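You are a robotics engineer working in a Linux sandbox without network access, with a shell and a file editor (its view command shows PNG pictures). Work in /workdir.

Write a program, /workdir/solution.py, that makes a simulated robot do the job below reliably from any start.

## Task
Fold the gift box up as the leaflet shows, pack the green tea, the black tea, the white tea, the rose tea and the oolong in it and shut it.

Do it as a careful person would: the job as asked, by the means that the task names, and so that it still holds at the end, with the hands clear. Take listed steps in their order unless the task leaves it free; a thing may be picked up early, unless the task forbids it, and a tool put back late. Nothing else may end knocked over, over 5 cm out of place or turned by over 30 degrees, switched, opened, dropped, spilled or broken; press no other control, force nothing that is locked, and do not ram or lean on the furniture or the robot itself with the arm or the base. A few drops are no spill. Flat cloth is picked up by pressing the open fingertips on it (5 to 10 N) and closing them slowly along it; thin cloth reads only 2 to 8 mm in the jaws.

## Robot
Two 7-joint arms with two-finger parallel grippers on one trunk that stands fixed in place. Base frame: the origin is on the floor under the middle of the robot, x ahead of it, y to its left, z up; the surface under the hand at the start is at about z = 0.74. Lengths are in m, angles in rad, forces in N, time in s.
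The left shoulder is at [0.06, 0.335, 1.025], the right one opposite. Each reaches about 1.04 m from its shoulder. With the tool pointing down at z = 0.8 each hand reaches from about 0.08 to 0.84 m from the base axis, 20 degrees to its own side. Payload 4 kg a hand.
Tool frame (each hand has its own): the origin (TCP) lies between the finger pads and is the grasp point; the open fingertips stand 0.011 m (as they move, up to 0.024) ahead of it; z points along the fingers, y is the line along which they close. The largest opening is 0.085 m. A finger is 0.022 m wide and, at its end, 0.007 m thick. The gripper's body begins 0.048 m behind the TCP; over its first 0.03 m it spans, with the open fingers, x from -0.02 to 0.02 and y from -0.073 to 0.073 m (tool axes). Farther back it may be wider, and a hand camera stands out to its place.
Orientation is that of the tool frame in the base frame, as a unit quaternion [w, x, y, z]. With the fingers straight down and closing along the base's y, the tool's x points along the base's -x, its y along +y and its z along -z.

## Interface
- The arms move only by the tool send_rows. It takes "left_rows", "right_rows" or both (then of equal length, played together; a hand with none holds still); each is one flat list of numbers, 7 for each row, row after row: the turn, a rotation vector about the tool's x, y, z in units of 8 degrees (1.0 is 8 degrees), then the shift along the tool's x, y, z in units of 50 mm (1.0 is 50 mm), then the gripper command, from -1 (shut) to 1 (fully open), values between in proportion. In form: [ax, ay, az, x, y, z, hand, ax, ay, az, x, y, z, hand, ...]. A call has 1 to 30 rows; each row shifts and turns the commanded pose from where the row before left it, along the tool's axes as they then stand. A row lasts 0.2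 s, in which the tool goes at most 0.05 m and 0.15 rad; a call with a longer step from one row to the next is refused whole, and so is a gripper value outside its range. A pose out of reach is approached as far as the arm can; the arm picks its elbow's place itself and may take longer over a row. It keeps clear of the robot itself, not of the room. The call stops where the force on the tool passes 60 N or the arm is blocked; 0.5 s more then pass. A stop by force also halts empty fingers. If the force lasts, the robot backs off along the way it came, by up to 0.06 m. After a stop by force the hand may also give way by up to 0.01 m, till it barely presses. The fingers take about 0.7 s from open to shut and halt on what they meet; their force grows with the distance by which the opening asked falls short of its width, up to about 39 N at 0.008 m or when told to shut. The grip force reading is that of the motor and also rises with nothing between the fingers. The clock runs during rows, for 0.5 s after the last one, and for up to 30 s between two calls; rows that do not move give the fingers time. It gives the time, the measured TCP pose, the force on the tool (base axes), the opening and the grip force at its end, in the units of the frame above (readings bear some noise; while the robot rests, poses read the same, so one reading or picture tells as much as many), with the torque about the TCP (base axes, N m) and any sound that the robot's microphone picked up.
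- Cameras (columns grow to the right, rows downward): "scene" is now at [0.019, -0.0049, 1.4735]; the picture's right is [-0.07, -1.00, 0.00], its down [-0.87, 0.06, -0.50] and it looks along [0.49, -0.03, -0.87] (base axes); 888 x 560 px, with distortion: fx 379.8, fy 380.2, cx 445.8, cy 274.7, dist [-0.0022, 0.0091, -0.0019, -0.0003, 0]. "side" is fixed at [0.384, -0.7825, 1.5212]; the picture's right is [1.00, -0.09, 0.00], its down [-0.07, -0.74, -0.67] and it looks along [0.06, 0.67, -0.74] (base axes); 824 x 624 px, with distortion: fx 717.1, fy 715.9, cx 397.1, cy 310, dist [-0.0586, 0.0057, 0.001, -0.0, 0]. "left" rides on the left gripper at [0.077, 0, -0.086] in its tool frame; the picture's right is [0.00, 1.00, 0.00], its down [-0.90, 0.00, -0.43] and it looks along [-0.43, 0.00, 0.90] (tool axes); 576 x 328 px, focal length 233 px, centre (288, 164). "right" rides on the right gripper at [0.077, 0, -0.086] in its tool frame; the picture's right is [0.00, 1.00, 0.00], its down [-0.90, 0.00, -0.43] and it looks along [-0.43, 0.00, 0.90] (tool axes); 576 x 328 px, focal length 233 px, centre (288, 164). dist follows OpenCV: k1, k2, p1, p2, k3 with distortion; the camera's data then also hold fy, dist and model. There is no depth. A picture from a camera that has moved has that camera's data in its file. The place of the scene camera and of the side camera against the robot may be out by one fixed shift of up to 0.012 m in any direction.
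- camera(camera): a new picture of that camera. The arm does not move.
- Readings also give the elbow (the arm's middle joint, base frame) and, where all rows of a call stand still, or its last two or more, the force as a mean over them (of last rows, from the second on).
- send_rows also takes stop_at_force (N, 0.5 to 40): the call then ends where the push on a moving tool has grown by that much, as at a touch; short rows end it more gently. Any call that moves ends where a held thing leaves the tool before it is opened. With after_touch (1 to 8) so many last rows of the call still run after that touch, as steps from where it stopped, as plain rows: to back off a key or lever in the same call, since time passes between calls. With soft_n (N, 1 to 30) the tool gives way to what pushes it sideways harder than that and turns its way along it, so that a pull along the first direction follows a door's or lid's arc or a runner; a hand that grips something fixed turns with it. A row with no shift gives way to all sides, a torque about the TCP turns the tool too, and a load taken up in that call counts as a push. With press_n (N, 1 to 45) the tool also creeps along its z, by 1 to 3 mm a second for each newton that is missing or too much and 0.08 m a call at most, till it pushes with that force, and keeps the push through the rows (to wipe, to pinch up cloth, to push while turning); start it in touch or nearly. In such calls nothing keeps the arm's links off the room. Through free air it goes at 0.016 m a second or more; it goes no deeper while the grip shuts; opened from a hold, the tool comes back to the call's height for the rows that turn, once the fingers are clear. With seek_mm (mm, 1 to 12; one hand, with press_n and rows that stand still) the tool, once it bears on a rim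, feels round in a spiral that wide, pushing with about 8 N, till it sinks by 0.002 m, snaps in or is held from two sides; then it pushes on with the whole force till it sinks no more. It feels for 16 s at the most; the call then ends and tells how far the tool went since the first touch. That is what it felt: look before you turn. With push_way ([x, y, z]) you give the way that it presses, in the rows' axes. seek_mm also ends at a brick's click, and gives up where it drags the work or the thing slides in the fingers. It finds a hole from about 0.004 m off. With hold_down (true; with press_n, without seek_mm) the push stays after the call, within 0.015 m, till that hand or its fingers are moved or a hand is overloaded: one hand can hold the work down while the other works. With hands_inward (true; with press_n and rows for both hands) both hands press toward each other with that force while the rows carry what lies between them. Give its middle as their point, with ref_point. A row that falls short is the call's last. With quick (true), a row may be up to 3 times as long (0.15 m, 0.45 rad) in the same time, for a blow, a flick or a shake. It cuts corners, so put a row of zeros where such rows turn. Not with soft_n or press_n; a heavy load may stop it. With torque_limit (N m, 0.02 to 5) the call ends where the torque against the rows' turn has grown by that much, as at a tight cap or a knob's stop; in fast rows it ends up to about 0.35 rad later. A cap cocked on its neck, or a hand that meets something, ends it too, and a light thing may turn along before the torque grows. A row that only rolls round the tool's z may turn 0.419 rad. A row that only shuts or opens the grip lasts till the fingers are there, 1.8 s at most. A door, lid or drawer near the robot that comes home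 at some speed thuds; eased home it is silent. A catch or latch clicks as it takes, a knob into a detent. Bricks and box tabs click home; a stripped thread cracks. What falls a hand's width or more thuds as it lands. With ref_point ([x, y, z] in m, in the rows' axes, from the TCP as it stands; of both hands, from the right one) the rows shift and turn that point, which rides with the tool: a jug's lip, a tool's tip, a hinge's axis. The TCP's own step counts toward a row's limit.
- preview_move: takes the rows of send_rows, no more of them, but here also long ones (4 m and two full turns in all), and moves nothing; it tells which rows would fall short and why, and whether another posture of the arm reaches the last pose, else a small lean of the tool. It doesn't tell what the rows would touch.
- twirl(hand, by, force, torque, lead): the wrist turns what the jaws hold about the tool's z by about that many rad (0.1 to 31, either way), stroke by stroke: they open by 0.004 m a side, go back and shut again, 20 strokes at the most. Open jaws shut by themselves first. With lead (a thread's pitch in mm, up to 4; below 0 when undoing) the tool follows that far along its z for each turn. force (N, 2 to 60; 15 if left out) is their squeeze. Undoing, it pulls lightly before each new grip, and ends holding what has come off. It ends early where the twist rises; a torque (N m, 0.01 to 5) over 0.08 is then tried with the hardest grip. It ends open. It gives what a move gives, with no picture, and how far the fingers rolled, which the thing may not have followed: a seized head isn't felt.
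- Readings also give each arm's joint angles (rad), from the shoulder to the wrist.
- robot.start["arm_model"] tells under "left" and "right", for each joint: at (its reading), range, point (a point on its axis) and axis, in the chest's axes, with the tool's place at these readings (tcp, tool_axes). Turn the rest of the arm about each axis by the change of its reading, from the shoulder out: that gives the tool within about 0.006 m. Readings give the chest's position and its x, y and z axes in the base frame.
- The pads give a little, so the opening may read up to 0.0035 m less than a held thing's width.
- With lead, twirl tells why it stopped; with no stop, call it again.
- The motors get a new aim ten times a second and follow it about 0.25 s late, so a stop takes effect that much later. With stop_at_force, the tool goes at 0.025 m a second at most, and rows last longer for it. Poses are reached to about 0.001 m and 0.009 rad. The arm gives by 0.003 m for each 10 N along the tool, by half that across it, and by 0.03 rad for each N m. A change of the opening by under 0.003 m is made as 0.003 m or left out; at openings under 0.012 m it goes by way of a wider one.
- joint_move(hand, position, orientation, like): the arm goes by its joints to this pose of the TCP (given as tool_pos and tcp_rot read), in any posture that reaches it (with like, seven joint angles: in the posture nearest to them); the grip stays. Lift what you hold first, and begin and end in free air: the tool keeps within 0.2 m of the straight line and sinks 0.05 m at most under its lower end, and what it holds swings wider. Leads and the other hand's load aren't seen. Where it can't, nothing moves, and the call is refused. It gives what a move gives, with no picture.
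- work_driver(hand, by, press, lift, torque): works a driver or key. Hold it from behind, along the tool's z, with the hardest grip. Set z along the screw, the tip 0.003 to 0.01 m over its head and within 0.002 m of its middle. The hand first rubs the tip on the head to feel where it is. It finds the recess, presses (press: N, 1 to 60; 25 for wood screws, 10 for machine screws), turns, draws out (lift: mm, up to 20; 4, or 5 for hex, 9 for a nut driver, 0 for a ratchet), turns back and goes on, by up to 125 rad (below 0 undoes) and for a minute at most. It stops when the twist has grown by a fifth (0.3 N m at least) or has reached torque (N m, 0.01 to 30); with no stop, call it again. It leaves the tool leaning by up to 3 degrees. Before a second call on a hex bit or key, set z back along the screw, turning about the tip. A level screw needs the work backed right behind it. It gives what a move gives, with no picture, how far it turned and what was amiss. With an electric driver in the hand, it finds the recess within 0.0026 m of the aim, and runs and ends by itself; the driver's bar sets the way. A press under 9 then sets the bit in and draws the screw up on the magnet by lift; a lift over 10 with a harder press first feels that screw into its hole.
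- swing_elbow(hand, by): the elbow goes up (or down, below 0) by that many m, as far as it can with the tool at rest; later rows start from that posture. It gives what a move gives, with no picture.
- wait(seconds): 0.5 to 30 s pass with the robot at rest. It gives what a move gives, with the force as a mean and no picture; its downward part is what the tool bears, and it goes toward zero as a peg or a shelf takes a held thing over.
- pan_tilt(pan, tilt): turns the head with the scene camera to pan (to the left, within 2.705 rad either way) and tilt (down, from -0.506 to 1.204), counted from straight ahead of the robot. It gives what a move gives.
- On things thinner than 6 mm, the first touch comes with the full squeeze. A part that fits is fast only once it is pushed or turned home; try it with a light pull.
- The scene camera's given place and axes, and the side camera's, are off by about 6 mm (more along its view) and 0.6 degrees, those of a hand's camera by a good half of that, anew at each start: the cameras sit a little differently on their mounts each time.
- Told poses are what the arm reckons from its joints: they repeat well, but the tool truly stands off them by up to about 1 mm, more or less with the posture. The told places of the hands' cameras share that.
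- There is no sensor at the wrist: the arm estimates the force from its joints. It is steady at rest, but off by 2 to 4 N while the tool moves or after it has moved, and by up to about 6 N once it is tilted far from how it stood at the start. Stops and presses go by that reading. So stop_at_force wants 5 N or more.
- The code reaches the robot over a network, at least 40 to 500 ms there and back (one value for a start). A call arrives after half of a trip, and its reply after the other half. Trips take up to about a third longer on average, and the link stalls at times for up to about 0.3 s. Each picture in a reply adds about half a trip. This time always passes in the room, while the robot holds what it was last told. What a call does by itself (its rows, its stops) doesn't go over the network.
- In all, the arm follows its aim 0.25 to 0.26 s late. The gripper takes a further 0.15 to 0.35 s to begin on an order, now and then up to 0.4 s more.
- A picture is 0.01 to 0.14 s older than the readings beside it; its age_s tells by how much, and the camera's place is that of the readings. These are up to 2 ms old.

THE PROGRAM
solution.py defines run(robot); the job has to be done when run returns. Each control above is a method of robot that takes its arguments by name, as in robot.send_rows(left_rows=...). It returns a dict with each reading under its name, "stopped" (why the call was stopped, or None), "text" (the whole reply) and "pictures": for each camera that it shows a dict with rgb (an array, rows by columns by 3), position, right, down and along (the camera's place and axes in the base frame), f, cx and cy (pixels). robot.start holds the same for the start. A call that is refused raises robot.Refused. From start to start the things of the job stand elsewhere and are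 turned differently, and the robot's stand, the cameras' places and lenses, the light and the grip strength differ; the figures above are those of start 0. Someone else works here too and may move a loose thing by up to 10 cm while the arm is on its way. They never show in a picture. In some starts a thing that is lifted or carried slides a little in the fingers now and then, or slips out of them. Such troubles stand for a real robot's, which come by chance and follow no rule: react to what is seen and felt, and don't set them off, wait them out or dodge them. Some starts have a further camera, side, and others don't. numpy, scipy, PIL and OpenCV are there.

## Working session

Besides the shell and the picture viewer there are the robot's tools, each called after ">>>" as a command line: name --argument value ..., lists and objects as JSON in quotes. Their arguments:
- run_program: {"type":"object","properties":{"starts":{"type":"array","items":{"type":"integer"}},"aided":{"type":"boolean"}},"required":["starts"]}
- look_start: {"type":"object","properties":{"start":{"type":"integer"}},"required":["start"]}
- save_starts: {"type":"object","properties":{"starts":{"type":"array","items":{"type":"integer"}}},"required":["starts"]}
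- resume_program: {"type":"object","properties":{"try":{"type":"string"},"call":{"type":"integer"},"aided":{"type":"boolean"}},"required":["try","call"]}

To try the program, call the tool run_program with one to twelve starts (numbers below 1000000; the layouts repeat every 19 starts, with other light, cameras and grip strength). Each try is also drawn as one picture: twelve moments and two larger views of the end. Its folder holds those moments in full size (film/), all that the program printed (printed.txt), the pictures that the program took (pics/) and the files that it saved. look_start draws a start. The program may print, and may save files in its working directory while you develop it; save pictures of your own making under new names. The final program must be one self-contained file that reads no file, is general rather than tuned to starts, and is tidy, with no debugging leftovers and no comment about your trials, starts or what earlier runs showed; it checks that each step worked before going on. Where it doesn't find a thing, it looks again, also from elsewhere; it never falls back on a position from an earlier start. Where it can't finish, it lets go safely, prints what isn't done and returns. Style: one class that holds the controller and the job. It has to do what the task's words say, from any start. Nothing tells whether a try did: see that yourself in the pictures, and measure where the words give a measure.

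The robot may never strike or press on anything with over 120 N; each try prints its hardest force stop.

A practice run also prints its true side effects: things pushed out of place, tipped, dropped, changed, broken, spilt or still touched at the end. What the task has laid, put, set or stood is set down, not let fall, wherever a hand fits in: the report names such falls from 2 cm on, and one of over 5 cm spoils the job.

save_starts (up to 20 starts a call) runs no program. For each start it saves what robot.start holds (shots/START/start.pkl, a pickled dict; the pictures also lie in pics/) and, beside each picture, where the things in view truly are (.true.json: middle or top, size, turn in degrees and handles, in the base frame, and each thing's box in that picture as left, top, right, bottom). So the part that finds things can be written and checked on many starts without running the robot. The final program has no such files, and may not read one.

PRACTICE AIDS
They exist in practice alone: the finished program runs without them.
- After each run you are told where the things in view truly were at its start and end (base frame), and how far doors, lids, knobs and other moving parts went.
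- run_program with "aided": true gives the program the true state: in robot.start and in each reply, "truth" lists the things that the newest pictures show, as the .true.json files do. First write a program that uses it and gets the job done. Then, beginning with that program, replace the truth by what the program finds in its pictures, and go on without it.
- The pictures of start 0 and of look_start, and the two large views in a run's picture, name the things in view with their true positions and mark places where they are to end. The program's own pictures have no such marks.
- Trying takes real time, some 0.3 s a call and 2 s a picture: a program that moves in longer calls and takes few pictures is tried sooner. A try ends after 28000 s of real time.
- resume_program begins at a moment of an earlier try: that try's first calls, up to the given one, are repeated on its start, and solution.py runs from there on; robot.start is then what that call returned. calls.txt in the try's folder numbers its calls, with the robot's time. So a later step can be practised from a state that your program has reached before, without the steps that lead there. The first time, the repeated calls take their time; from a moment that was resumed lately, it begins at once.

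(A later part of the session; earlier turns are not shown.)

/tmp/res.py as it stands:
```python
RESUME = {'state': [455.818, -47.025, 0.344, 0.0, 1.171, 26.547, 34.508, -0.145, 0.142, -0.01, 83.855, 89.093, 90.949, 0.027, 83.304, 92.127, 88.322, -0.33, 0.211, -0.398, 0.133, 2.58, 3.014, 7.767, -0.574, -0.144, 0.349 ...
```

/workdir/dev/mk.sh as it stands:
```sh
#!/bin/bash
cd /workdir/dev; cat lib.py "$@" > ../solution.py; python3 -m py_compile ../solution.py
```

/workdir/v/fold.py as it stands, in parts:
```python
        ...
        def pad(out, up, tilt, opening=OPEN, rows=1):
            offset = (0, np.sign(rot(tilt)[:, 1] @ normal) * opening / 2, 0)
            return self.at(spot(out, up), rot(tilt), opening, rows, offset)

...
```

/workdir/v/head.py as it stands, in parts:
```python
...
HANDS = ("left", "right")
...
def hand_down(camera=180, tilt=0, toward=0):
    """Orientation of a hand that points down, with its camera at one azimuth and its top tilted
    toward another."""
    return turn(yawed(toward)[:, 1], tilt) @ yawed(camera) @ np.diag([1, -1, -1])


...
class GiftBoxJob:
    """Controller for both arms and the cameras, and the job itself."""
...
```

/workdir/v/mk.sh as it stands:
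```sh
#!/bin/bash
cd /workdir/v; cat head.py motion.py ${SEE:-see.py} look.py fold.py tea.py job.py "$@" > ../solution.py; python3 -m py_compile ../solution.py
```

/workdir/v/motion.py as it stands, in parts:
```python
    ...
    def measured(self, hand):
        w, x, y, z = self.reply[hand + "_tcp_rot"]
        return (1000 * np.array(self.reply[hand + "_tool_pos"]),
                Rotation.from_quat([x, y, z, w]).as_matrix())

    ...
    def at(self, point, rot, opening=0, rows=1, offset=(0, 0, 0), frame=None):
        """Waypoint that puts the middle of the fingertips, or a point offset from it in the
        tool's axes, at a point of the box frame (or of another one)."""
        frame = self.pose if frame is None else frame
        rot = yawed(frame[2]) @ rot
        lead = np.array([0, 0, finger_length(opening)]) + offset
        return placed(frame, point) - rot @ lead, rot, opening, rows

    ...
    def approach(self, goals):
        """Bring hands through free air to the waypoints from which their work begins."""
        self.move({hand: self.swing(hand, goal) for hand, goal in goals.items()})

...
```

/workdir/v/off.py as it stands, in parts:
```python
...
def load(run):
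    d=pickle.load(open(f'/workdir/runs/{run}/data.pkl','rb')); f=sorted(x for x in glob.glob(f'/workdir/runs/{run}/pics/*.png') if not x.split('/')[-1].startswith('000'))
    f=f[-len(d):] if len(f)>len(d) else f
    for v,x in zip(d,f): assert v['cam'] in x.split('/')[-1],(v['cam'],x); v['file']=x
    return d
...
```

>>> run_program --starts '[19,21,23,29,30,33]' --aided false

```text
start 19: the program ran to its end; ended at 674 s after 378 calls; force stops 0; side effects: none; picture: runs/076_start19/film.png
truly, at the start (base frame, m): gift box middle [0.417, -0.114, 0.741], turned -75.0 degrees; green tea middle [0.407, 0.112, 0.748], turned 142.0 degrees; gift box inside top [0.419, -0.114, 0.743], turned -75.0 degrees; black tea middle [0.444, 0.186, 0.748], turned -171.0 degrees; white tea middle [0.486, 0.272, 0.748], turned -89.0 degrees; rose tea middle [0.55, -0.323, 0.748], turned -137.0 degrees; oolong middle [0.39, -0.391, 0.748], turned -135.0 degrees; gift box right side middle [0.447, -0.224, 0.741], turned to 0.0 degrees (shut 90.0, open 0.0); gift box right back ear middle [0.546, -0.196, 0.741], turned to 0.0 degrees (shut 90.0, open 0.0); gift box right front ear middle [0.345, -0.251, 0.741], turned to -0.0 degrees (shut 90.0, open 0.0); gift box back wall middle [0.517, -0.087, 0.741], turned to -0.0 degrees (shut 90.0, open 0.0); gift box right lid wing middle [0.641, -0.161, 0.741], turned to 0.0 degrees (shut 90.0, open 0.0); gift box front wall middle [0.317, -0.141, 0.741], turned to -0.0 degrees (shut 90.0, open 0.0); gift box left lid wing middle [0.587, 0.039, 0.741], turned to 0.0 degrees (shut 90.0, open 0.0); gift box left back ear middle [0.486, 0.022, 0.741], turned to 0.0 degrees (shut 90.0, open 0.0); gift box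 wall top middle [0.293, -0.148, 0.741], turned to -0.0 degrees (shut 90.0, open 0.0)
truly, at the end (base frame, m): gift box middle [0.422, -0.053, 0.741], turned -90.0 degrees; green tea middle [0.46, -0.002, 0.751], turned -180.0 degrees; gift box inside top [0.424, -0.053, 0.743], turned -90.0 degrees; black tea middle [0.397, 0.001, 0.751], turned -180.0 degrees; white tea middle [0.429, -0.051, 0.751], turned -89.0 degrees; rose tea middle [0.459, -0.107, 0.751], turned -90.0 degrees; oolong middle [0.396, -0.106, 0.751], turned -90.0 degrees; gift box left lid wing middle [0.427, 0.034, 0.769], turned to 87.8 degrees (shut 90.0, open 0.0); gift box left side middle [0.423, 0.038, 0.763], turned to 89.1 degrees (shut 90.0, open 0.0); gift box right lid wing middle [0.426, -0.14, 0.769], turned to 90.5 degrees (shut 90.0, open 0.0); gift box right side middle [0.422, -0.145, 0.763], turned to 89.1 degrees (shut 90.0, open 0.0); gift box left back ear middle [0.501, 0.014, 0.763], turned to 89.3 degrees (shut 90.0, open 0.0); gift box right back ear middle [0.5, -0.121, 0.763], turned to 89.3 degrees (shut 90.0, open 0.0); gift box left front ear middle [0.344, 0.012, 0.763], turned to 89.5 degrees (shut 90.0, open 0.0); gift box right front ear middle [0.344, -0.118, 0.763], turned to 89.5 degrees (shut 90.0, open 0.0); gift box lid middle [0.429, -0.053, 0.786], turned to 92.2 degrees (shut 90.0, open 0.0)
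truly, parts that move: gift box right side turns from 90 (shut) to 0 (open) degrees: 0 at the start, 0 to 149.6 on the way, 89.1 at the end; gift box right back ear turns from 90 (shut) to 0 (open) degrees: 0 at the start, -39.9 to 164.5 on the way, 89.3 at the end; gift box right front ear turns from 90 (shut) to 0 (open) degrees: -0 at the start, -40 to 171.1 on the way, 89.5 at the end; gift box back wall turns from 90 (shut) to 0 (open) degrees: -0 at the start, -0.1 to 90.6 on the way, 87 at the end; gift box right lid wing turns from 90 (shut) to 0 (open) degrees: 0 at the start, 0 to 158.1 on the way, 90.5 at the end; gift box front wall turns from 90 (shut) to 0 (open) degrees: -0 at the start, -0 to 90.9 on the way, 89.3 at the end; gift box left lid wing turns from 90 (shut) to 0 (open) degrees: 0 at the start, 0 to 153.3 on the way, 87.8 at the end; gift box left back ear turns from 90 (shut) to 0 (open) degrees: 0 at the start, -45.5 to 164 on the way, 89.3 at the end
The box is folded, packed and shut.

start 21: the program ran to its end; ended at 665 s after 401 calls; force stops 0; side effects: none; picture: runs/076_start21/film.png
truly, at the start (base frame, m): gift box middle [0.479, 0.016, 0.741], turned -94.0 degrees; green tea middle [0.466, 0.309, 0.748], turned 33.0 degrees; gift box inside top [0.481, 0.016, 0.743], turned -94.0 degrees; black tea middle [0.361, 0.317, 0.748], turned -75.0 degrees; white tea middle [0.653, 0.175, 0.748], turned -148.0 degrees; rose tea middle [0.448, -0.171, 0.748], turned 175.0 degrees; oolong middle [0.514, -0.195, 0.748], turned -10.0 degrees; gift box right back ear middle [0.573, -0.104, 0.741], turned to 0.0 degrees (shut 90.0, open 0.0); gift box right side middle [0.471, -0.097, 0.741], turned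 to 0.0 degrees (shut 90.0, open 0.0); gift box back wall middle [0.582, 0.009, 0.741], turned to -0.0 degrees (shut 90.0, open 0.0); gift box right lid wing middle [0.675, -0.102, 0.741], turned to 0.0 degrees (shut 90.0, open 0.0); gift box right front ear middle [0.366, -0.089, 0.741], turned to -0.0 degrees (shut 90.0, open 0.0); gift box lid middle [0.68, 0.001, 0.741], turned to 0.0 degrees (shut 90.0, open 0.0); gift box left side middle [0.488, 0.129, 0.741], turned to 0.0 degrees (shut 90.0, open 0.0); gift box left front ear middle [0.383, 0.137, 0.741], turned to -0.0 degrees (shut 90.0, open 0.0); gift box front wall middle [0.376, 0.024, 0.741], turned to -0.0 degrees (shut 90.0, open 0.0)
truly, at the end (base frame, m): gift box middle [0.419, -0.054, 0.741], turned -90.0 degrees; green tea middle [0.456, 0.0, 0.751], turned 1.0 degrees; gift box inside top [0.42, -0.054, 0.743], turned -90.0 degrees; black tea middle [0.392, 0.0, 0.751], turned -90.0 degrees; white tea middle [0.423, -0.054, 0.751], turned -180.0 degrees; rose tea middle [0.457, -0.107, 0.751], turned -179.0 degrees; oolong middle [0.393, -0.107, 0.751], turned 0.0 degrees; gift box left lid wing middle [0.423, 0.034, 0.768], turned to 88.0 degrees (shut 90.0, open 0.0); gift box left side middle [0.419, 0.038, 0.763], turned to 89.1 degrees (shut 90.0, open 0.0); gift box right lid wing middle [0.423, -0.141, 0.768], turned to 89.0 degrees (shut 90.0, open 0.0); gift box right side middle [0.419, -0.145, 0.763], turned to 89.1 degrees (shut 90.0, open 0.0); gift box left back ear middle [0.497, 0.014, 0.763], turned to 89.3 degrees (shut 90.0, open 0.0); gift box right back ear middle [0.497, -0.121, 0.763], turned to 89.3 degrees (shut 90.0, open 0.0); gift box left front ear middle [0.34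, 0.011, 0.763], turned to 89.5 degrees (shut 90.0, open 0.0); gift box right front ear middle [0.34, -0.118, 0.763], turned to 89.5 degrees (shut 90.0, open 0.0); gift box lid middle [0.426, -0.054, 0.784], turned to 93.0 degrees (shut 90.0, open 0.0)
truly, parts that move: gift box right back ear turns from 90 (shut) to 0 (open) degrees: 0 at the start, -31.9 to 161.3 on the way, 89.3 at the end; gift box right side turns from 90 (shut) to 0 (open) degrees: 0 at the start, 0 to 147.6 on the way, 89.1 at the end; gift box back wall turns from 90 (shut) to 0 (open) degrees: -0 at the start, -0.2 to 90.6 on the way, 87 at the end; gift box right lid wing turns from 90 (shut) to 0 (open) degrees: 0 at the start, 0 to 156.1 on the way, 89 at the end; gift box right front ear turns from 90 (shut) to 0 (open) degrees: -0 at the start, -31.9 to 168.7 on the way, 89.5 at the end; gift box lid turns from 90 (shut) to 0 (open) degrees: 0 at the start, -0.1 to 93 on the way, 93 at the end; gift box left side turns from 90 (shut) to 0 (open) degrees: 0 at the start, 0 to 148.8 on the way, 89.1 at the end; gift box left front ear turns from 90 (shut) to 0 (open) degrees: -0 at the start, -36.8 to 165.7 on the way, 89.5 at the end
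The box is folded, packed and shut.

start 23: the program ran to its end; ended at 753 s after 413 calls; force stops 0; side effects: none; picture: runs/076_start23/film.png
truly, at the start (base frame, m): gift box middle [0.508, 0.051, 0.741], turned -83.0 degrees; green tea middle [0.543, 0.267, 0.748], turned -93.0 degrees; gift box inside top [0.509, 0.051, 0.743], turned -83.0 degrees; black tea middle [0.409, 0.375, 0.748], turned -32.0 degrees; white tea middle [0.403, 0.237, 0.748], turned 125.0 degrees; rose tea middle [0.423, -0.22, 0.748], turned 53.0 degrees; oolong middle [0.581, -0.403, 0.748], turned 62.0 degrees; gift box left side middle [0.493, 0.163, 0.741], turned to 0.0 degrees (shut 90.0, open 0.0); gift box left back ear middle [0.595, 0.176, 0.741], turned to 0.0 degrees (shut 90.0, open 0.0); gift box left front ear middle [0.389, 0.149, 0.741], turned to -0.0 degrees (shut 90.0, open 0.0); gift box right front ear middle [0.417, -0.075, 0.741], turned to -0.0 degrees (shut 90.0, open 0.0); gift box right side middle [0.522, -0.062, 0.741], turned to 0.0 degrees (shut 90.0, open 0.0); gift box back wall middle [0.61, 0.064, 0.741], turned to -0.0 degrees (shut 90.0, open 0.0); gift box left lid wing middle [0.697, 0.179, 0.741], turned to 0.0 degrees (shut 90.0, open 0.0); gift box front wall middle [0.405, 0.037, 0.741], turned to -0.0 degrees (shut 90.0, open 0.0); gift box wall top middle [0.38, 0.034, 0.741], turned to -0.0 degrees (shut 90.0, open 0.0)
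truly, at the end (base frame, m): gift box middle [0.416, -0.055, 0.741], turned -90.0 degrees; green tea middle [0.45, -0.001, 0.751], turned -89.0 degrees; gift box inside top [0.418, -0.055, 0.743], turned -90.0 degrees; black tea middle [0.387, -0.002, 0.751], turned 1.0 degrees; white tea middle [0.418, -0.054, 0.751], turned 90.0 degrees; rose tea middle [0.451, -0.107, 0.751], turned 90.0 degrees; oolong middle [0.387, -0.109, 0.751], turned 90.0 degrees; gift box left lid wing middle [0.42, 0.033, 0.769], turned to 87.3 degrees (shut 90.0, open 0.0); gift box left side middle [0.416, 0.037, 0.763], turned to 89.1 degrees (shut 90.0, open 0.0); gift box right lid wing middle [0.42, -0.142, 0.769], turned to 87.8 degrees (shut 90.0, open 0.0); gift box right side middle [0.416, -0.147, 0.763], turned to 89.1 degrees (shut 90.0, open 0.0); gift box left back ear middle [0.494, 0.013, 0.763], turned to 89.3 degrees (shut 90.0, open 0.0); gift box right back ear middle [0.495, -0.122, 0.763], turned to 89.3 degrees (shut 90.0, open 0.0); gift box left front ear middle [0.337, 0.01, 0.763], turned to 89.5 degrees (shut 90.0, open 0.0); gift box right front ear middle [0.338, -0.12, 0.763], turned to 89.5 degrees (shut 90.0, open 0.0); gift box lid middle [0.423, -0.055, 0.785], turned to 92.6 degrees (shut 90.0, open 0.0)
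truly, parts that move: gift box left side turns from 90 (shut) to 0 (open) degrees: 0 at the start, 0 to 148.4 on the way, 89.1 at the end; gift box left back ear turns from 90 (shut) to 0 (open) degrees: 0 at the start, -35.2 to 164.2 on the way, 89.3 at the end; gift box left front ear turns from 90 (shut) to 0 (open) degrees: -0 at the start, -35.3 to 162.1 on the way, 89.5 at the end; gift box right front ear turns from 90 (shut) to 0 (open) degrees: -0 at the start, -51.9 to 168 on the way, 89.5 at the end; gift box right side turns from 90 (shut) to 0 (open) degrees: 0 at the start, 0 to 152.7 on the way, 89.1 at the end; gift box back wall turns from 90 (shut) to 0 (open) degrees: -0 at the start, -0.2 to 90.6 on the way, 87 at the end; gift box left lid wing turns from 90 (shut) to 0 (open) degrees: 0 at the start, 0 to 151.9 on the way, 87.3 at the end; gift box front wall turns from 90 (shut) to 0 (open) degrees: -0 at the start, -0 to 90.7 on the way, 89.3 at the end
pack the white tea: the white tea is no longer there
pack the white tea: stopped in row 6 (left hand): the held thing left the tool; the commanded pose is now the measured one
pack the white tea: stopped in row 5 (left hand): the held thing left the tool; the commanded pose is now the measured one
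The box is folded, packed and shut.

start 29: the program ran to its end; ended at 739 s after 412 calls; force stops 0; side effects: none; picture: runs/076_start29/film.png
truly, at the start (base frame, m): gift box middle [0.394, -0.016, 0.741], turned -113.0 degrees; green tea middle [0.31, 0.222, 0.748], turned 122.0 degrees; gift box inside top [0.396, -0.017, 0.743], turned -113.0 degrees; black tea middle [0.645, 0.281, 0.748], turned -97.0 degrees; white tea middle [0.444, 0.392, 0.748], turned 11.0 degrees; rose tea middle [0.656, -0.258, 0.748], turned 167.0 degrees; oolong middle [0.42, -0.289, 0.748], turned 34.0 degrees; gift box right lid wing middle [0.542, -0.19, 0.741], turned to 0.0 degrees (shut 90.0, open 0.0); gift box lid middle [0.58, -0.094, 0.741], turned to 0.0 degrees (shut 90.0, open 0.0); gift box back wall middle [0.489, -0.056, 0.741], turned to -0.0 degrees (shut 90.0, open 0.0); gift box right back ear middle [0.445, -0.16, 0.741], turned to 0.0 degrees (shut 90.0, open 0.0); gift box lid flap middle [0.666, -0.13, 0.741], turned to 0.0 degrees (shut 90.0, open 0.0); gift box left lid wing middle [0.622, 0.0, 0.741], turned to 0.0 degrees (shut 90.0, open 0.0); gift box right side middle [0.35, -0.12, 0.741], turned to 0.0 degrees (shut 90.0, open 0.0); gift box left back ear middle [0.532, 0.048, 0.741], turned to 0.0 degrees (shut 90.0, open 0.0); gift box left side middle [0.438, 0.088, 0.741], turned to 0.0 degrees (shut 90.0, open 0.0)
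truly, at the end (base frame, m): gift box middle [0.419, -0.054, 0.741], turned -90.0 degrees; green tea middle [0.455, -0.002, 0.751], turned 89.0 degrees; gift box inside top [0.42, -0.054, 0.743], turned -90.0 degrees; black tea middle [0.391, -0.002, 0.751], turned -91.0 degrees; white tea middle [0.422, -0.053, 0.751], turned 0.0 degrees; rose tea middle [0.454, -0.107, 0.751], turned 179.0 degrees; oolong middle [0.392, -0.106, 0.751], turned 0.0 degrees; gift box left lid wing middle [0.424, 0.033, 0.769], turned to 89.0 degrees (shut 90.0, open 0.0); gift box right lid wing middle [0.422, -0.141, 0.769], turned to 88.9 degrees (shut 90.0, open 0.0); gift box left side middle [0.419, 0.038, 0.763], turned to 89.1 degrees (shut 90.0, open 0.0); gift box right side middle [0.418, -0.146, 0.763], turned to 89.1 degrees (shut 90.0, open 0.0); gift box left back ear middle [0.498, 0.013, 0.763], turned to 89.5 degrees (shut 90.0, open 0.0); gift box right back ear middle [0.497, -0.122, 0.763], turned to 89.6 degrees (shut 90.0, open 0.0); gift box left front ear middle [0.341, 0.011, 0.763], turned to 89.5 degrees (shut 90.0, open 0.0); gift box right front ear middle [0.34, -0.118, 0.763], turned to 89.5 degrees (shut 90.0, open 0.0); gift box lid middle [0.426, -0.054, 0.785], turned to 92.6 degrees (shut 90.0, open 0.0)
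truly, parts that move: gift box right lid wing turns from 90 (shut) to 0 (open) degrees: 0 at the start, 0 to 155.1 on the way, 88.9 at the end; gift box lid turns from 90 (shut) to 0 (open) degrees: 0 at the start, -0.1 to 92.6 on the way, 92.6 at the end; gift box back wall turns from 90 (shut) to 0 (open) degrees: -0 at the start, -0.1 to 90.6 on the way, 87 at the end; gift box right back ear turns from 90 (shut) to 0 (open) degrees: 0 at the start, -50 to 165.8 on the way, 89.6 at the end; gift box lid flap turns from 90 (shut) to 0 (open) degrees: 0 at the start, 0 to 115.2 on the way, 86.8 at the end; gift box left lid wing turns from 90 (shut) to 0 (open) degrees: 0 at the start, 0 to 155.4 on the way, 89 at the end; gift box right side turns from 90 (shut) to 0 (open) degrees: 0 at the start, -0.1 to 152.2 on the way, 89.1 at the end; gift box left back ear turns from 90 (shut) to 0 (open) degrees: 0 at the start, -42.3 to 160.6 on the way, 89.5 at the end
The box is folded, packed and shut.

start 30: the program ran to its end; ended at 616 s after 273 calls; force stops 0; side effects: none; picture: runs/076_start30/film.png
truly, at the start (base frame, m): gift box middle [0.498, -0.049, 0.741], turned -99.0 degrees; green tea middle [0.467, 0.197, 0.748], turned 161.0 degrees; gift box inside top [0.5, -0.049, 0.743], turned -99.0 degrees; black tea middle [0.356, 0.189, 0.748], turned -17.0 degrees; white tea middle [0.59, 0.148, 0.748], turned 6.0 degrees; rose tea middle [0.307, -0.209, 0.748], turned 119.0 degrees; oolong middle [0.455, -0.281, 0.748], turned -111.0 degrees; gift box left front ear middle [0.412, 0.079, 0.741], turned to -0.0 degrees (shut 90.0, open 0.0); gift box left side middle [0.516, 0.063, 0.741], turned to 0.0 degrees (shut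 90.0, open 0.0); gift box right side middle [0.481, -0.161, 0.741], turned to 0.0 degrees (shut 90.0, open 0.0); gift box right back ear middle [0.582, -0.176, 0.741], turned to 0.0 degrees (shut 90.0, open 0.0); gift box right front ear middle [0.377, -0.144, 0.741], turned to -0.0 degrees (shut 90.0, open 0.0); gift box left back ear middle [0.617, 0.047, 0.741], turned to 0.0 degrees (shut 90.0, open 0.0); gift box right lid wing middle [0.684, -0.182, 0.741], turned to 0.0 degrees (shut 90.0, open 0.0); gift box front wall middle [0.396, -0.033, 0.741], turned to -0.0 degrees (shut 90.0, open 0.0); gift box back wall middle [0.6, -0.065, 0.741], turned to -0.0 degrees (shut 90.0, open 0.0)
truly, at the end (base frame, m): gift box middle [0.379, -0.054, 0.742], turned -90.0 degrees; green tea middle [0.467, 0.197, 0.748], turned 161.0 degrees; gift box inside top [0.38, -0.054, 0.743], turned -90.0 degrees; black tea middle [0.356, 0.189, 0.748], turned -17.0 degrees; white tea middle [0.59, 0.148, 0.748], turned 6.0 degrees; rose tea middle [0.37, -0.313, 0.748], turned 120.0 degrees; oolong middle [0.455, -0.281, 0.748], turned -111.0 degrees; gift box left side middle [0.379, 0.038, 0.763], turned to 89.1 degrees (shut 90.0, open 0.0); gift box right side middle [0.379, -0.145, 0.763], turned to 89.1 degrees (shut 90.0, open 0.0); gift box left back ear middle [0.456, 0.014, 0.763], turned to 93.5 degrees (shut 90.0, open 0.0); gift box right back ear middle [0.455, -0.121, 0.763], turned to 94.4 degrees (shut 90.0, open 0.0); gift box left lid wing middle [0.583, 0.033, 0.758], turned to 90.0 degrees (shut 90.0, open 0.0); gift box right lid wing middle [0.583, -0.14, 0.758], turned to 93.9 degrees (shut 90.0, open 0.0); gift box left front ear middle [0.301,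 0.011, 0.763], turned to 89.5 degrees (shut 90.0, open 0.0); gift box right front ear middle [0.3, -0.118, 0.763], turned to 89.5 degrees (shut 90.0, open 0.0); gift box back wall middle [0.482, -0.054, 0.742], turned to 0.0 degrees (shut 90.0, open 0.0)
truly, parts that move: gift box left front ear turns from 90 (shut) to 0 (open) degrees: -0 at the start, -51.1 to 171.3 on the way, 89.5 at the end; gift box left side turns from 90 (shut) to 0 (open) degrees: 0 at the start, 0 to 152.5 on the way, 89.1 at the end; gift box right side turns from 90 (shut) to 0 (open) degrees: 0 at the start, -0.1 to 150 on the way, 89.1 at the end; gift box right back ear turns from 90 (shut) to 0 (open) degrees: 0 at the start, -41.5 to 166 on the way, 94.4 at the end; gift box right front ear turns from 90 (shut) to 0 (open) degrees: -0 at the start, -41.5 to 164.7 on the way, 89.5 at the end; gift box left back ear turns from 90 (shut) to 0 (open) degrees: 0 at the start, -51 to 164.3 on the way, 93.5 at the end; gift box right lid wing turns from 90 (shut) to 0 (open) degrees: 0 at the start, 0 to 162.2 on the way, 93.9 at the end; gift box front wall turns from 90 (shut) to 0 (open) degrees: -0 at the start, -0 to 90.3 on the way, 89.3 at the end
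fold the flap in: a pose is out of reach
fold the flap in: a pose is out of reach
fold the flap in: a pose is out of reach
fold the flap in: a pose is out of reach
Stopped: could not fold the flap in. Not done: folding the lid, packing the teas, shutting the box.

start 33: the program ran to its end; ended at 663 s after 408 calls; force stops 1, the hardest at 60 N; side effects: none; picture: runs/076_start33/film.png
truly, at the start (base frame, m): gift box middle [0.509, -0.078, 0.741], turned -70.0 degrees; green tea middle [0.388, 0.137, 0.748], turned -101.0 degrees; gift box inside top [0.511, -0.078, 0.743], turned -70.0 degrees; black tea middle [0.615, 0.236, 0.748], turned 62.0 degrees; white tea middle [0.449, 0.278, 0.748], turned -16.0 degrees; rose tea middle [0.41, -0.363, 0.748], turned 94.0 degrees; oolong middle [0.49, -0.346, 0.748], turned 177.0 degrees; gift box left back ear middle [0.567, 0.063, 0.741], turned to 0.0 degrees (shut 90.0, open 0.0); gift box right side middle [0.547, -0.185, 0.741], turned to 0.0 degrees (shut 90.0, open 0.0); gift box right front ear middle [0.448, -0.221, 0.741], turned to -0.0 degrees (shut 90.0, open 0.0); gift box left side middle [0.471, 0.028, 0.741], turned to 0.0 degrees (shut 90.0, open 0.0); gift box left lid wing middle [0.666, 0.088, 0.741], turned to 0.0 degrees (shut 90.0, open 0.0); gift box front wall middle [0.412, -0.114, 0.741], turned to -0.0 degrees (shut 90.0, open 0.0); gift box wall top middle [0.388, -0.122, 0.741], turned to -0.0 degrees (shut 90.0, open 0.0); gift box right back ear middle [0.644, -0.15, 0.741], turned to 0.0 degrees (shut 90.0, open 0.0); gift box inner wall middle [0.365, -0.13, 0.741], turned to 0.0 degrees (shut 90.0, open 0.0)
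truly, at the end (base frame, m): gift box middle [0.418, -0.055, 0.741], turned -90.0 degrees; green tea middle [0.455, -0.002, 0.751], turned -90.0 degrees; gift box inside top [0.42, -0.055, 0.743], turned -90.0 degrees; black tea middle [0.391, -0.002, 0.751], turned 89.0 degrees; white tea middle [0.422, -0.053, 0.751], turned -1.0 degrees; rose tea middle [0.454, -0.11, 0.751], turned 0.0 degrees; oolong middle [0.39, -0.11, 0.751], turned 180.0 degrees; gift box left lid wing middle [0.422, 0.033, 0.769], turned to 87.3 degrees (shut 90.0, open 0.0); gift box left side middle [0.418, 0.037, 0.763], turned to 89.1 degrees (shut 90.0, open 0.0); gift box right lid wing middle [0.422, -0.143, 0.769], turned to 87.9 degrees (shut 90.0, open 0.0); gift box right side middle [0.418, -0.147, 0.763], turned to 89.1 degrees (shut 90.0, open 0.0); gift box left back ear middle [0.497, 0.012, 0.763], turned to 89.3 degrees (shut 90.0, open 0.0); gift box left front ear middle [0.34, 0.01, 0.763], turned to 89.5 degrees (shut 90.0, open 0.0); gift box right front ear middle [0.339, -0.12, 0.763], turned to 89.5 degrees (shut 90.0, open 0.0); gift box lid middle [0.425, -0.055, 0.786], turned to 92.2 degrees (shut 90.0, open 0.0); gift box back wall middle [0.501, -0.055, 0.763], turned to 87.0 degrees (shut 90.0, open 0.0)
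truly, parts that move: gift box left back ear turns from 90 (shut) to 0 (open) degrees: 0 at the start, -29.5 to 166.9 on the way, 89.3 at the end; gift box right side turns from 90 (shut) to 0 (open) degrees: 0 at the start, 0 to 149.5 on the way, 89.1 at the end; gift box right front ear turns from 90 (shut) to 0 (open) degrees: -0 at the start, -39.4 to 172 on the way, 89.5 at the end; gift box left side turns from 90 (shut) to 0 (open) degrees: 0 at the start, 0 to 147.1 on the way, 89.1 at the end; gift box left lid wing turns from 90 (shut) to 0 (open) degrees: 0 at the start, 0 to 152.1 on the way, 87.3 at the end; gift box front wall turns from 90 (shut) to 0 (open) degrees: -0 at the start, -0 to 90.7 on the way, 89.3 at the end; gift box wall top turns from 90 (shut) to 0 (open) degrees: -0 at the start, -0.5 to 98.6 on the way, 89.3 at the end; gift box right back ear turns from 90 (shut) to 0 (open) degrees: 0 at the start, -39.4 to 161.4 on the way, 89.3 at the end
fold the flap in: stopped in row 2 (left hand): the force on the tool passed its limit at 60 N (the readings are from after the stop); the commanded pose is now the measured one
pack the rose tea: stopped in row 4 (right hand): the held thing left the tool; the commanded pose is now the measured one
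The box is folded, packed and shut.
```

```bash
cd /workdir
cp solution.py v/sol_076.py; ls runs/076_start30 runs/076_start30/pics | tail -40; tail -75 runs/076_start30/calls.txt | cut -c1-260
```

```text
254_left.json
254_left.png
269_scene.json
269_scene.png
270_left.json
270_left.png
271_right.json
271_right.png
273_right.json
273_right.png
279_scene.json
279_scene.png
280_left.json
280_left.png
281_right.json
281_right.png
286_scene.json
286_scene.png
287_left.json
287_left.png
288_right.json
288_right.png
293_scene.json
293_scene.png
294_left.json
294_left.png
295_right.json
295_right.png
300_scene.json
300_scene.png
301_left.json
301_left.png
302_right.json
302_right.png
307_scene.json
307_scene.png
308_left.json
308_left.png
309_right.json
309_right.png
199 441.4 s send_rows
200 443.1 s send_rows
201 444.3 s send_rows
202 445.6 s send_rows
203 446.9 s send_rows
204 449.3 s send_rows
205 451.8 s send_rows
206 455.3 s send_rows
207 457.0 s send_rows
208 463.7 s send_rows
209 466.4 s send_rows
210 468.9 s send_rows
211 473.4 s send_rows
212 474.0 s camera
213 474.8 s camera
214 475.6 s camera
215 481.4 s send_rows
216 481.9 s camera
217 482.8 s camera
218 485.0 s send_rows
219 486.7 s send_rows
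220 488.1 s send_rows
221 489.4 s send_rows
222 490.6 s send_rows
223 493.1 s send_rows
224 495.6 s send_rows
225 499.1 s send_rows
226 500.7 s send_rows
227 507.5 s send_rows
228 510.3 s send_rows
229 512.0 s send_rows
230 516.2 s send_rows
231 516.7 s camera
232 517.7 s camera
233 518.5 s camera
234 523.2 s send_rows
235 523.8 s camera
236 527.6 s send_rows
237 529.4 s send_rows
238 532.3 s send_rows
239 533.5 s send_rows
240 537.4 s send_rows
241 538.0 s camera
242 538.8 s camera
243 539.7 s camera
244 545.4 s send_rows
245 548.4 s send_rows
246 550.9 s send_rows
247 555.4 s send_rows
248 556.0 s camera
249 557.0 s camera
250 557.8 s camera
251 563.0 s send_rows
252 566.1 s send_rows
253 568.5 s send_rows
254 572.1 s send_rows
255 572.7 s camera
256 573.5 s camera
257 574.4 s camera
258 580.5 s send_rows
259 583.4 s send_rows
260 586.0 s send_rows
261 590.6 s send_rows
262 591.2 s camera
263 592.0 s camera
264 592.8 s camera
265 598.2 s send_rows
266 601.0 s send_rows
267 603.7 s send_rows
268 607.5 s send_rows
269 608.1 s camera
270 609.0 s camera
271 609.8 s camera
272 613.8 s send_rows
273 616.2 s send_rows
```

View /workdir/runs/076_start30/film.png

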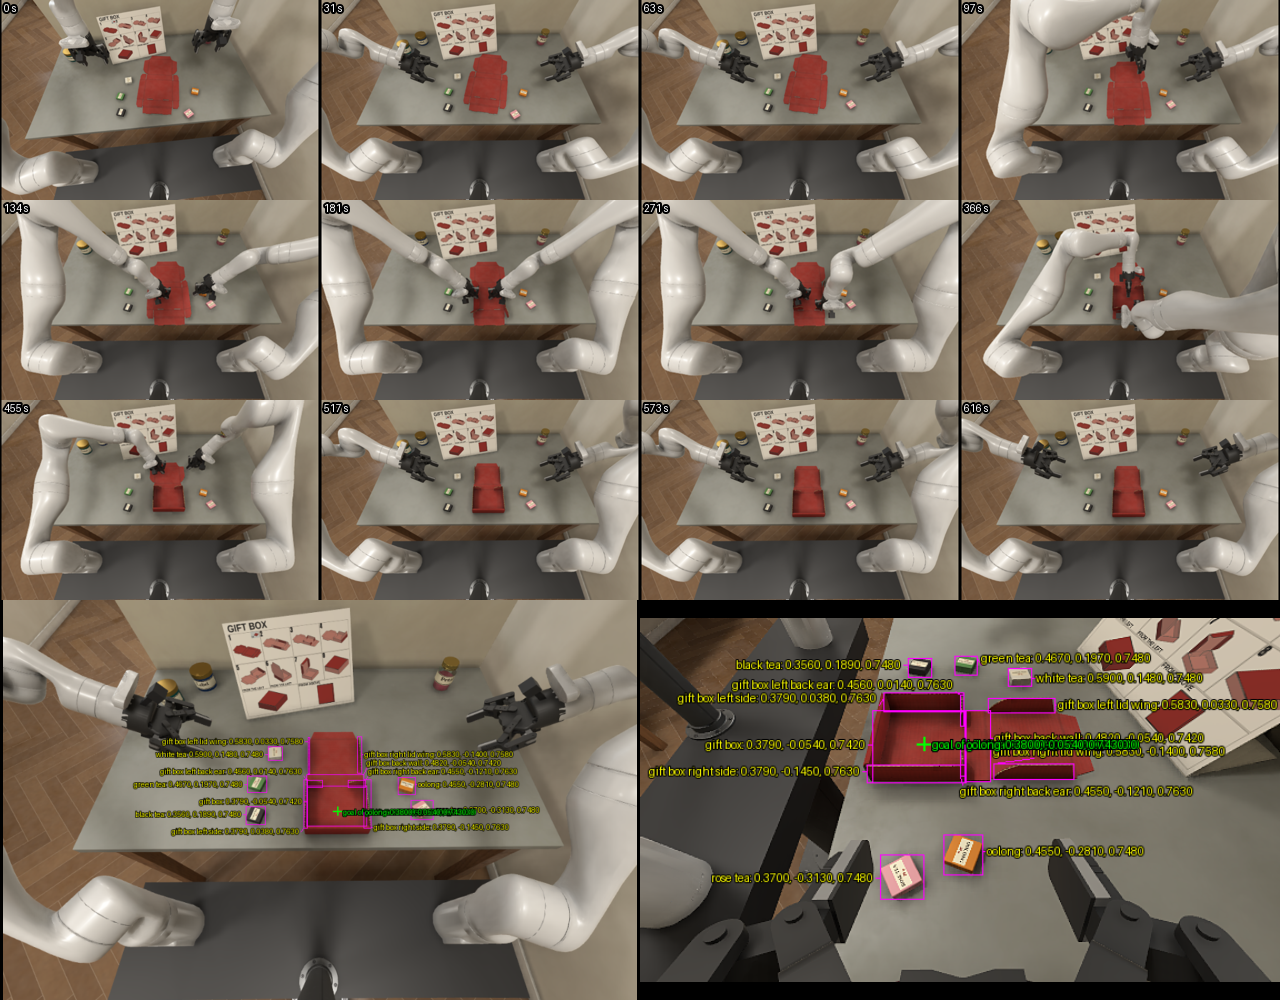

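```bash
cd /workdir && cat v/aid.py v/res.py; cat v/ed.py; cat v/t15.py | head -70
```

```text
# ---------------------------------------------------------------- development only
import pickle, sys
np.set_printoptions(precision=1, suppress=True, linewidth=220)
SHORT = {"front wall": "A", "wall top": "B", "inner wall": "C", "back wall": "D", "lid": "E", "flap": "F"}
def short(n): return SHORT.get(n) or "".join(w[0] for w in n.split())
def things(t): return t["things"] if isinstance(t, dict) else (t or [])
def hinge_name(n): return n[9:].replace("lid wing", "wing").replace("lid flap", "flap")
def tpose(t, k=0): return np.array([1000 * t["centre"][0], 1000 * t["centre"][1], wrapped(t["yaw"] + k)])
class Counted:
    def __init__(s, r): s._r = r; s.n = 0; s.start = r.start; s.Refused = r.Refused
    def __getattr__(s, k):
        def f(**kw):
            s.n += 1; return getattr(s._r, k)(**kw)
        return f
class Dev(GiftBoxJob):
    def __init__(s, robot):
        s.log = open("log.txt", "w"); s.data = []; s.prev = {}; s.T = {}; s.last_line = ""
        super().__init__(Counted(robot))
    def say(s, *a): print(*a, file=s.log, flush=True)
    def changes(s, truth):
        o = []
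        for t in things(truth):
            if "now" in t:
                n = short(hinge_name(t["name"]))
                if abs(t["now"] - s.prev.get(n, 0)) > 1.5: o.append(f"{n}={t['now']:.0f}"); s.prev[n] = t["now"]
            elif t["name"] == "gift box" and s.pose is not None:
                d = seen_from(s.pose, 1000 * np.array(t["centre"])); a = wrapped(t["yaw"] + 90 - s.pose[2])
                if abs(d[:2]).max() > 2.5 or abs(a) > 1.5 or d[2] > 2.5: o.append(f"box({d[0]:.0f},{d[1]:.0f},{d[2]:.0f},{a:.0f})")
            elif t["name"] in TEAS:
                p = 1000 * np.array(t["centre"])
                if np.linalg.norm(p - s.prev.setdefault(t["name"], p)) > 3 and s.pose is not None:
                    o.append(f"{t['name'][:5]}{np.round(seen_from(s.pose, p)).astype(int).tolist()}y{t['yaw']:.0f}".replace(" ", "")); s.prev[t["name"]] = p
        return " ".join(o)
    def move(s, ways, step=45):
        f = sys._getframe(1)
        while f.f_code.co_name in ("go", "move", "approach", "begin", "outer", "both"): f = f.f_back
        try: super().move(ways, step)
        finally:
            o = ""
            if s.pose is not None and f.f_code.co_name not in ("park", "view_from_above"):
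                for h in ways:
                    p, R = s.measured(h); tip = seen_from(s.pose, p + R[:, 2] * finger_length(s.opening(h)))
                    o += f" |{h[0]} {np.round(tip).astype(int).tolist()} F{np.round(s.force(h)).astype(int).tolist()} w{s.opening(h):.0f} g{s.reply[h + '_grip_force']:.0f}".replace(", ", ",")
            s.say(s.robot.n, f"{s.reply['time_s']:.0f}s {f.f_code.co_name}{o}", s.changes(s.reply.get("truth")), s.reply.get("heard") or "", (s.reply["stopped"] or "")[:90],
                  *[l[:200] for l in s.reply["text"].split("\n") if "out of reach" in l])
    def take(s, cam):
        r = s.robot.camera(camera=cam); truth = things(r.get("truth")); s.T.update({t["name"]: t for t in truth})
        f = sys._getframe(1)
        while f.f_code.co_name.startswith("<"): f = f.f_back
        s.data.append(dict(n=s.robot.n, tag=f.f_code.co_name, cam=cam, pic={k: v for k, v in r["pictures"][cam].items() if k != "rgb"}, truth=truth,
                           state=None if s.pose is None else s.state(), read={k: v for k, v in s.reply.items() if k.startswith(("left", "right"))}))
        pickle.dump(s.data, open("data.pkl", "wb"))
        return s.view_of(cam, r["pictures"][cam])
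    def fit_mounts(s, views):
        ok = super().fit_mounts(views)
        s.say("CAL", ok, s.pose, "err", s.pose - tpose(s.T["gift box"], 90) if "gift box" in s.T else "", s.mounts.ravel()); return ok
    def fit_box(s, views, expected):
        s.q = super().fit_box(views, expected); return s.q
    def look(s, expected):
        s.T = {}; super().look(expected)
        A = {hinge_name(n): t["now"] for n, t in s.T.items() if "now" in t}
        line = f"LOOK {s.robot.n} {s.reply['time_s']:.0f}s q{s.q:.2f} {s.pose} " + (f"err{s.pose - tpose(s.T['gift box'], 90)} " if "gift box" in s.T else "")
        line += " ".join(f"{short(n)}={a:.0f}" + (f"/{A[n]:.0f}" if n in A and abs(A[n] - a) > 2.5 else "") for n, a in s.angle.items() if abs(a) > 2.5 or abs(A.get(n, 0)) > 2.5)
        line += "".join(f" !{n}" if n not in s.teas else f" !{n}{s.teas[n] - tpose(s.T[n])}" for n in TEAS if n in s.T and (n not in s.teas or np.linalg.norm((s.teas[n] - tpose(s.T[n]))[:2]) > 8))
        s.say(line); s.last_line = line
        s.say("JOINTS", *(np.round(s.reply[h + "_joint angles"], 1).tolist() for h in HANDS)) if "left_joint angles" in s.reply else None
        s.data[-1]["after"] = dict(state=s.state(), teas=dict(s.teas), edge=s.table_edge, clicks=s.locked); pickle.dump(s.data, open("data.pkl", "wb"))
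    def begin(s, goals):
        try: super().begin(goals)
        except LookupError: s.say("MOVED?"); raise
    def sight_tea(s, hand, name, frame):
        f = super().sight_tea(hand, name, frame)
        if name in s.T: s.say("SIGHT", name, np.round(np.subtract(f, tpose(s.T[name])), 1))
        return f
    def restore(s, blob):
        s.adopt(np.array(blob["state"])); s.teas = {k: np.array(v) for k, v in blob["teas"].items()}; s.table_edge = blob["edge"]; s.locked = bool(blob["clicks"])
        s.lay_out = lambda: None; s.place[0] = np.clip(s.table_edge + 162, 412, 460)
RESUME = None
def run(robot):
    j = Dev(robot)
    if RESUME: j.restore(RESUME)
    j.run(); print(j.last_line)
    if j.is_shut() and j.T:
        j.approach({"right": j.at((-110, 0, 110), hand_down(180, 20, 180), 85)}); j.take("right")
        print({short(hinge_name(n)): round(t["now"]) for n, t in j.T.items() if "now" in t})
"""res.py RUN CALL : writes /tmp/res.py with the saved belief at that look"""
import pickle,sys
d=pickle.load(open(f'/workdir/runs/{sys.argv[1]}/data.pkl','rb')); a=[v for v in d if v['n']==int(sys.argv[2])][0]['after']
open('/tmp/res.py','w').write('RESUME = '+repr(dict(state=a['state'].round(3).tolist(),teas={k:v.round(1).tolist() for k,v in a['teas'].items()},edge=int(a['edge']),clicks=a['clicks']))+'\n')
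def sub(f,a,b,n=1):
    s=open(f).read(); assert s.count(a)>=1,(f,a); open(f,'w').write(s.replace(a,b) if n==0 else s.replace(a,b,n))
def between(f,a,b,new):
    s=open(f).read(); i=s.index(a); k=s.index(b,i) if b else len(s); open(f,'w').write(s[:i]+new+s[k:])
from off import *
def margins(hand,place,rot):
    w=place-WRIST*rot[:,2]; s=SHOULDER[hand]; d=np.linalg.norm(w-s); line=(w-s)/d
    g=np.degrees(np.arccos(np.clip((314**2+d*d-421**2)/(2*314*d),-1,1)))
    up=np.array([0,0,1.])-line[2]*line; up/=np.linalg.norm(up); out=np.cross(up,line)*SIGN[hand]
    js=[]
    for sw in (0,15,30,45):
        e=np.cos(np.radians(sw))*up+np.sin(np.radians(sw))*out
        f=np.cos(np.radians(g))*line-np.sin(np.radians(g))*e; js.append(np.degrees(np.arccos(f@rot[:,2])))
    return d,min(js),np.hypot(*w[:2])
acts={'side r':lambda j:j.fold_side('right',0),'side l':lambda j:j.fold_side('left',0),'ears l':lambda j:j.fold_ears('left',0),'ears r':lambda j:j.fold_ears('right',0),
 'crease':lambda j:j.crease_front(0),'roll':lambda j:j.roll_front(0),'lock':lambda j:j.lock_front(0),'wing r':lambda j:j.fold_wing('right',0),'wing l':lambda j:j.fold_wing('left',0)}
def check(name,act,xs,**ang):
    res={h:[] for h in HANDS}
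    for x in xs:
      for y in (-64,-46):
        j=job(); j.pose=np.array([x,y,0.]); j.angle.update({k.replace('_',' '):v for k,v in ang.items()})
        for h in HANDS: j.aim[h]=j.parked(h)[:3]
        def move(ways,step=45):
            for h,way in ways.items():
                for _,aim in j.plan(h,way,step): res[h].append(margins(h,*aim[:2])); j.aim[h]=aim
        j.move=move; j.begin=j.approach; j.measured=lambda h:j.aim[h][:2]; j.force=lambda h:np.zeros(3)
        j.hold_down=lambda h,u,v,rot,*a:j.go(h,j.at((u,v,0),rot))
        act(j); j.park()
    print(name,*(f"{h}: d {min(r[0] for r in res[h]):.0f}-{max(r[0] for r in res[h]):.0f} j6 {max(r[1] for r in res[h]):.0f} pole {min(r[2] for r in res[h]):.0f} |" for h in HANDS))
for n,a in acts.items(): check(n,a,(396,468))
check('flap',lambda j:j.fold_flap(0),(354,378)); check('raise',lambda j:j.raise_back(0),(354,378,428)); check('shut',lambda j:j.shut_lid(0),(404,428),back_wall=41,lid=6)
```

```bash
cd /workdir && cat > /tmp/probe.py <<'E'

def run(robot):
    j = GiftBoxJob(robot)
    j.pose = np.array([379, -54, 0.])
    for h in HANDS: print(h, np.round(robot.start[h + "_joint angles"], 2), robot.start[h + "_elbow"])
    for h in HANDS: print(h, [k["range"] for k in robot.start["arm_model"][h]["joints"]] if "arm_model" in robot.start else None)
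    lean = hand_down(180, 25, 180)
    crease = j.crease(278, 0, 0, 90)
    try:
        j.approach({"left": j.at((160, 0, 70), lean), "right": crease.pad(41, 70, 5)})
    except RuntimeError as e:
        print("ERR", e)
    print(j.reply["text"][:1500])
    print(crease.pad(41, 70, 5)[0], j.measured("right")[0])
E
python3 -c "
import pickle
s=pickle.load(open('/workdir/shots/0/start.pkl','rb'));print(s['arm_model']['right'])"
v/mk.sh /tmp/probe.py
```

```text
{'at': [-0.49271, 0.74019, -1.08769, 1.39958, 0.65432, 1.38736, 2.54155], 'range': [[-3.05433, 3.05433], [-2.19911, 2.19911], [-3.05433, 3.05433], [0.03491, 2.53073], [-3.05433, 3.05433], [-2.04204, 2.04204], [-3.05433, 3.05433]], 'point': [[0.06, -0.33, -0.1284], [0.0575, -0.3347, 0.0], [0.1795, -0.4075, 0.1553], [0.3022, -0.47, 0.3145], [0.4691, -0.3498, 0.2802], [0.555, -0.2909, 0.2608], [0.555, -0.291, 0.0933]], 'axis': [[0.0, 0.0, 1.0], [0.4729, 0.8811, 0.0], [-0.5942, 0.319, -0.7384], [-0.3564, 0.7186, 0.5972], [-0.8117, -0.5546, 0.1829], [-0.5644, 0.8255, -0.0014], [-0.0004, 0.0015, 1.0]], 'slides': [False, False, False, False, False, False, False], 'tcp': [0.555, -0.2912, -0.0487], 'tool_axes': [[-1.0, 0.0003, -0.0004], [0.0003, 1.0, -0.0015], [0.0004, -0.0015, -1.0]]}
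```

```bash
cd /workdir && sed -i '/arm_model/d' /tmp/probe.py && v/mk.sh /tmp/probe.py
```

```text
(no output)
```

>>> resume_program --try "076_start30" --call 243 --aided true

```text
start 30: the program ran to its end; ended at 544 s after 1 calls; force stops 0; side effects: none; picture: runs/077_start30/film.png
truly, at the start (base frame, m): gift box middle [0.498, -0.049, 0.741], turned -99.0 degrees; green tea middle [0.467, 0.197, 0.748], turned 161.0 degrees; gift box inside top [0.5, -0.049, 0.743], turned -99.0 degrees; black tea middle [0.356, 0.189, 0.748], turned -17.0 degrees; white tea middle [0.59, 0.148, 0.748], turned 6.0 degrees; rose tea middle [0.307, -0.209, 0.748], turned 119.0 degrees; oolong middle [0.455, -0.281, 0.748], turned -111.0 degrees; gift box left front ear middle [0.412, 0.079, 0.741], turned to -0.0 degrees (shut 90.0, open 0.0); gift box left side middle [0.516, 0.063, 0.741], turned to 0.0 degrees (shut 90.0, open 0.0); gift box right side middle [0.481, -0.161, 0.741], turned to 0.0 degrees (shut 90.0, open 0.0); gift box right back ear middle [0.582, -0.176, 0.741], turned to 0.0 degrees (shut 90.0, open 0.0); gift box right front ear middle [0.377, -0.144, 0.741], turned to -0.0 degrees (shut 90.0, open 0.0); gift box left back ear middle [0.617, 0.047, 0.741], turned to 0.0 degrees (shut 90.0, open 0.0); gift box right lid wing middle [0.684, -0.182, 0.741], turned to 0.0 degrees (shut 90.0, open 0.0); gift box front wall middle [0.396, -0.033, 0.741], turned to -0.0 degrees (shut 90.0, open 0.0); gift box back wall middle [0.6, -0.065, 0.741], turned to -0.0 degrees (shut 90.0, open 0.0)
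truly, at the end (base frame, m): gift box middle [0.379, -0.054, 0.742], turned -90.0 degrees; green tea middle [0.467, 0.197, 0.748], turned 161.0 degrees; gift box inside top [0.38, -0.054, 0.743], turned -90.0 degrees; black tea middle [0.356, 0.189, 0.748], turned -17.0 degrees; white tea middle [0.59, 0.148, 0.748], turned 6.0 degrees; rose tea middle [0.37, -0.313, 0.748], turned 120.0 degrees; oolong middle [0.455, -0.281, 0.748], turned -111.0 degrees; gift box lid flap middle [0.674, -0.054, 0.742], turned to 0.1 degrees (shut 90.0, open 0.0); gift box left back ear middle [0.456, 0.014, 0.763], turned to 93.5 degrees (shut 90.0, open 0.0); gift box lid middle [0.58, -0.054, 0.742], turned to -0.1 degrees (shut 90.0, open 0.0); gift box left lid wing middle [0.583, 0.033, 0.758], turned to 90.0 degrees (shut 90.0, open 0.0); gift box back wall middle [0.482, -0.054, 0.742], turned to 0.0 degrees (shut 90.0, open 0.0); gift box right lid wing middle [0.583, -0.14, 0.758], turned to 93.9 degrees (shut 90.0, open 0.0); gift box right back ear middle [0.455, -0.121, 0.763], turned to 94.4 degrees (shut 90.0, open 0.0); gift box left side middle [0.379, 0.038, 0.763], turned to 89.1 degrees (shut 90.0, open 0.0); gift box right side middle [0.379, -0.145, 0.763], turned to 89.1 degrees (shut 90.0, open 0.0)
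truly, parts that move: gift box left front ear turns from 90 (shut) to 0 (open) degrees: -0 at the start, -51.1 to 171.3 on the way, 89.5 at the end; gift box left side turns from 90 (shut) to 0 (open) degrees: 0 at the start, 0 to 152.5 on the way, 89.1 at the end; gift box right side turns from 90 (shut) to 0 (open) degrees: 0 at the start, -0.1 to 150 on the way, 89.1 at the end; gift box right back ear turns from 90 (shut) to 0 (open) degrees: 0 at the start, -41.5 to 166 on the way, 94.4 at the end; gift box right front ear turns from 90 (shut) to 0 (open) degrees: -0 at the start, -41.5 to 164.7 on the way, 89.5 at the end; gift box left back ear turns from 90 (shut) to 0 (open) degrees: 0 at the start, -51 to 164.3 on the way, 93.5 at the end; gift box right lid wing turns from 90 (shut) to 0 (open) degrees: 0 at the start, 0 to 162.2 on the way, 93.9 at the end; gift box front wall turns from 90 (shut) to 0 (open) degrees: -0 at the start, -0 to 90.3 on the way, 89.3 at the end
left [-1.06  0.95 -1.15  1.89 -0.22  0.87  1.81] [0.218, 0.629, 1.275]
right [-0.14  0.75  0.7   1.76  2.14 -1.82 -0.34] [0.347, -0.3789, 1.3292]
ERR a pose is out of reach
time_s: 543.9
left_tool_pos: [0.5151, -0.0046, 0.8542]
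left_tcp_rot: [0.115, -0.132, 0.982, -0.072]
left_force: [0.7, -0.4, 2.0]
left_ft_torque: [0.22, 0.28, -0.01]
left_grip_width: 0.0
left_grip_force: 23.9
left_joint angles: [0.307, 0.724, -0.585, 1.651, 0.733, 0.71, 1.621]
left_elbow: [0.325, 0.253, 1.3419]
left hand out of reach, approached as far as the arm can: row 14 (row 14: the arm would meet the other arm; short by 0.017 m and 0.105 rad)
right_tool_pos: [0.6569, -0.0553, 0.8234]
right_tcp_rot: [-0.032, 0.707, 0.706, -0.033]
right_force: [-1.5, 0.7, -0.2]
right_ft_torque: [0.04, -0.21, 0.07]
right_grip_width: 0.0852
right_grip_force: 0.1
right_joint angles: [0.661, 1.203, 0.901, 0.723, 2.306, -1.548, -1.684]
right_elbow: [0.3759, -0.094, 1.1719]
left joints allow a turn about the tool's z of: [1.745, -0.175]
right joints allow a turn about the tool's z of: [0.0, -4.887]
chest position: [0.0001, -0.0001, 1.0247]
chest axes: [[1.0, 0.0, 0.0], [0.0, 1.0, 0.0], [0.0, 0.0, 1.0]]
head pan, tilt: [-0.002, 1.049]
[656.65369341 -54.         825.04236604] [656.9 -55.3 823.4]
```

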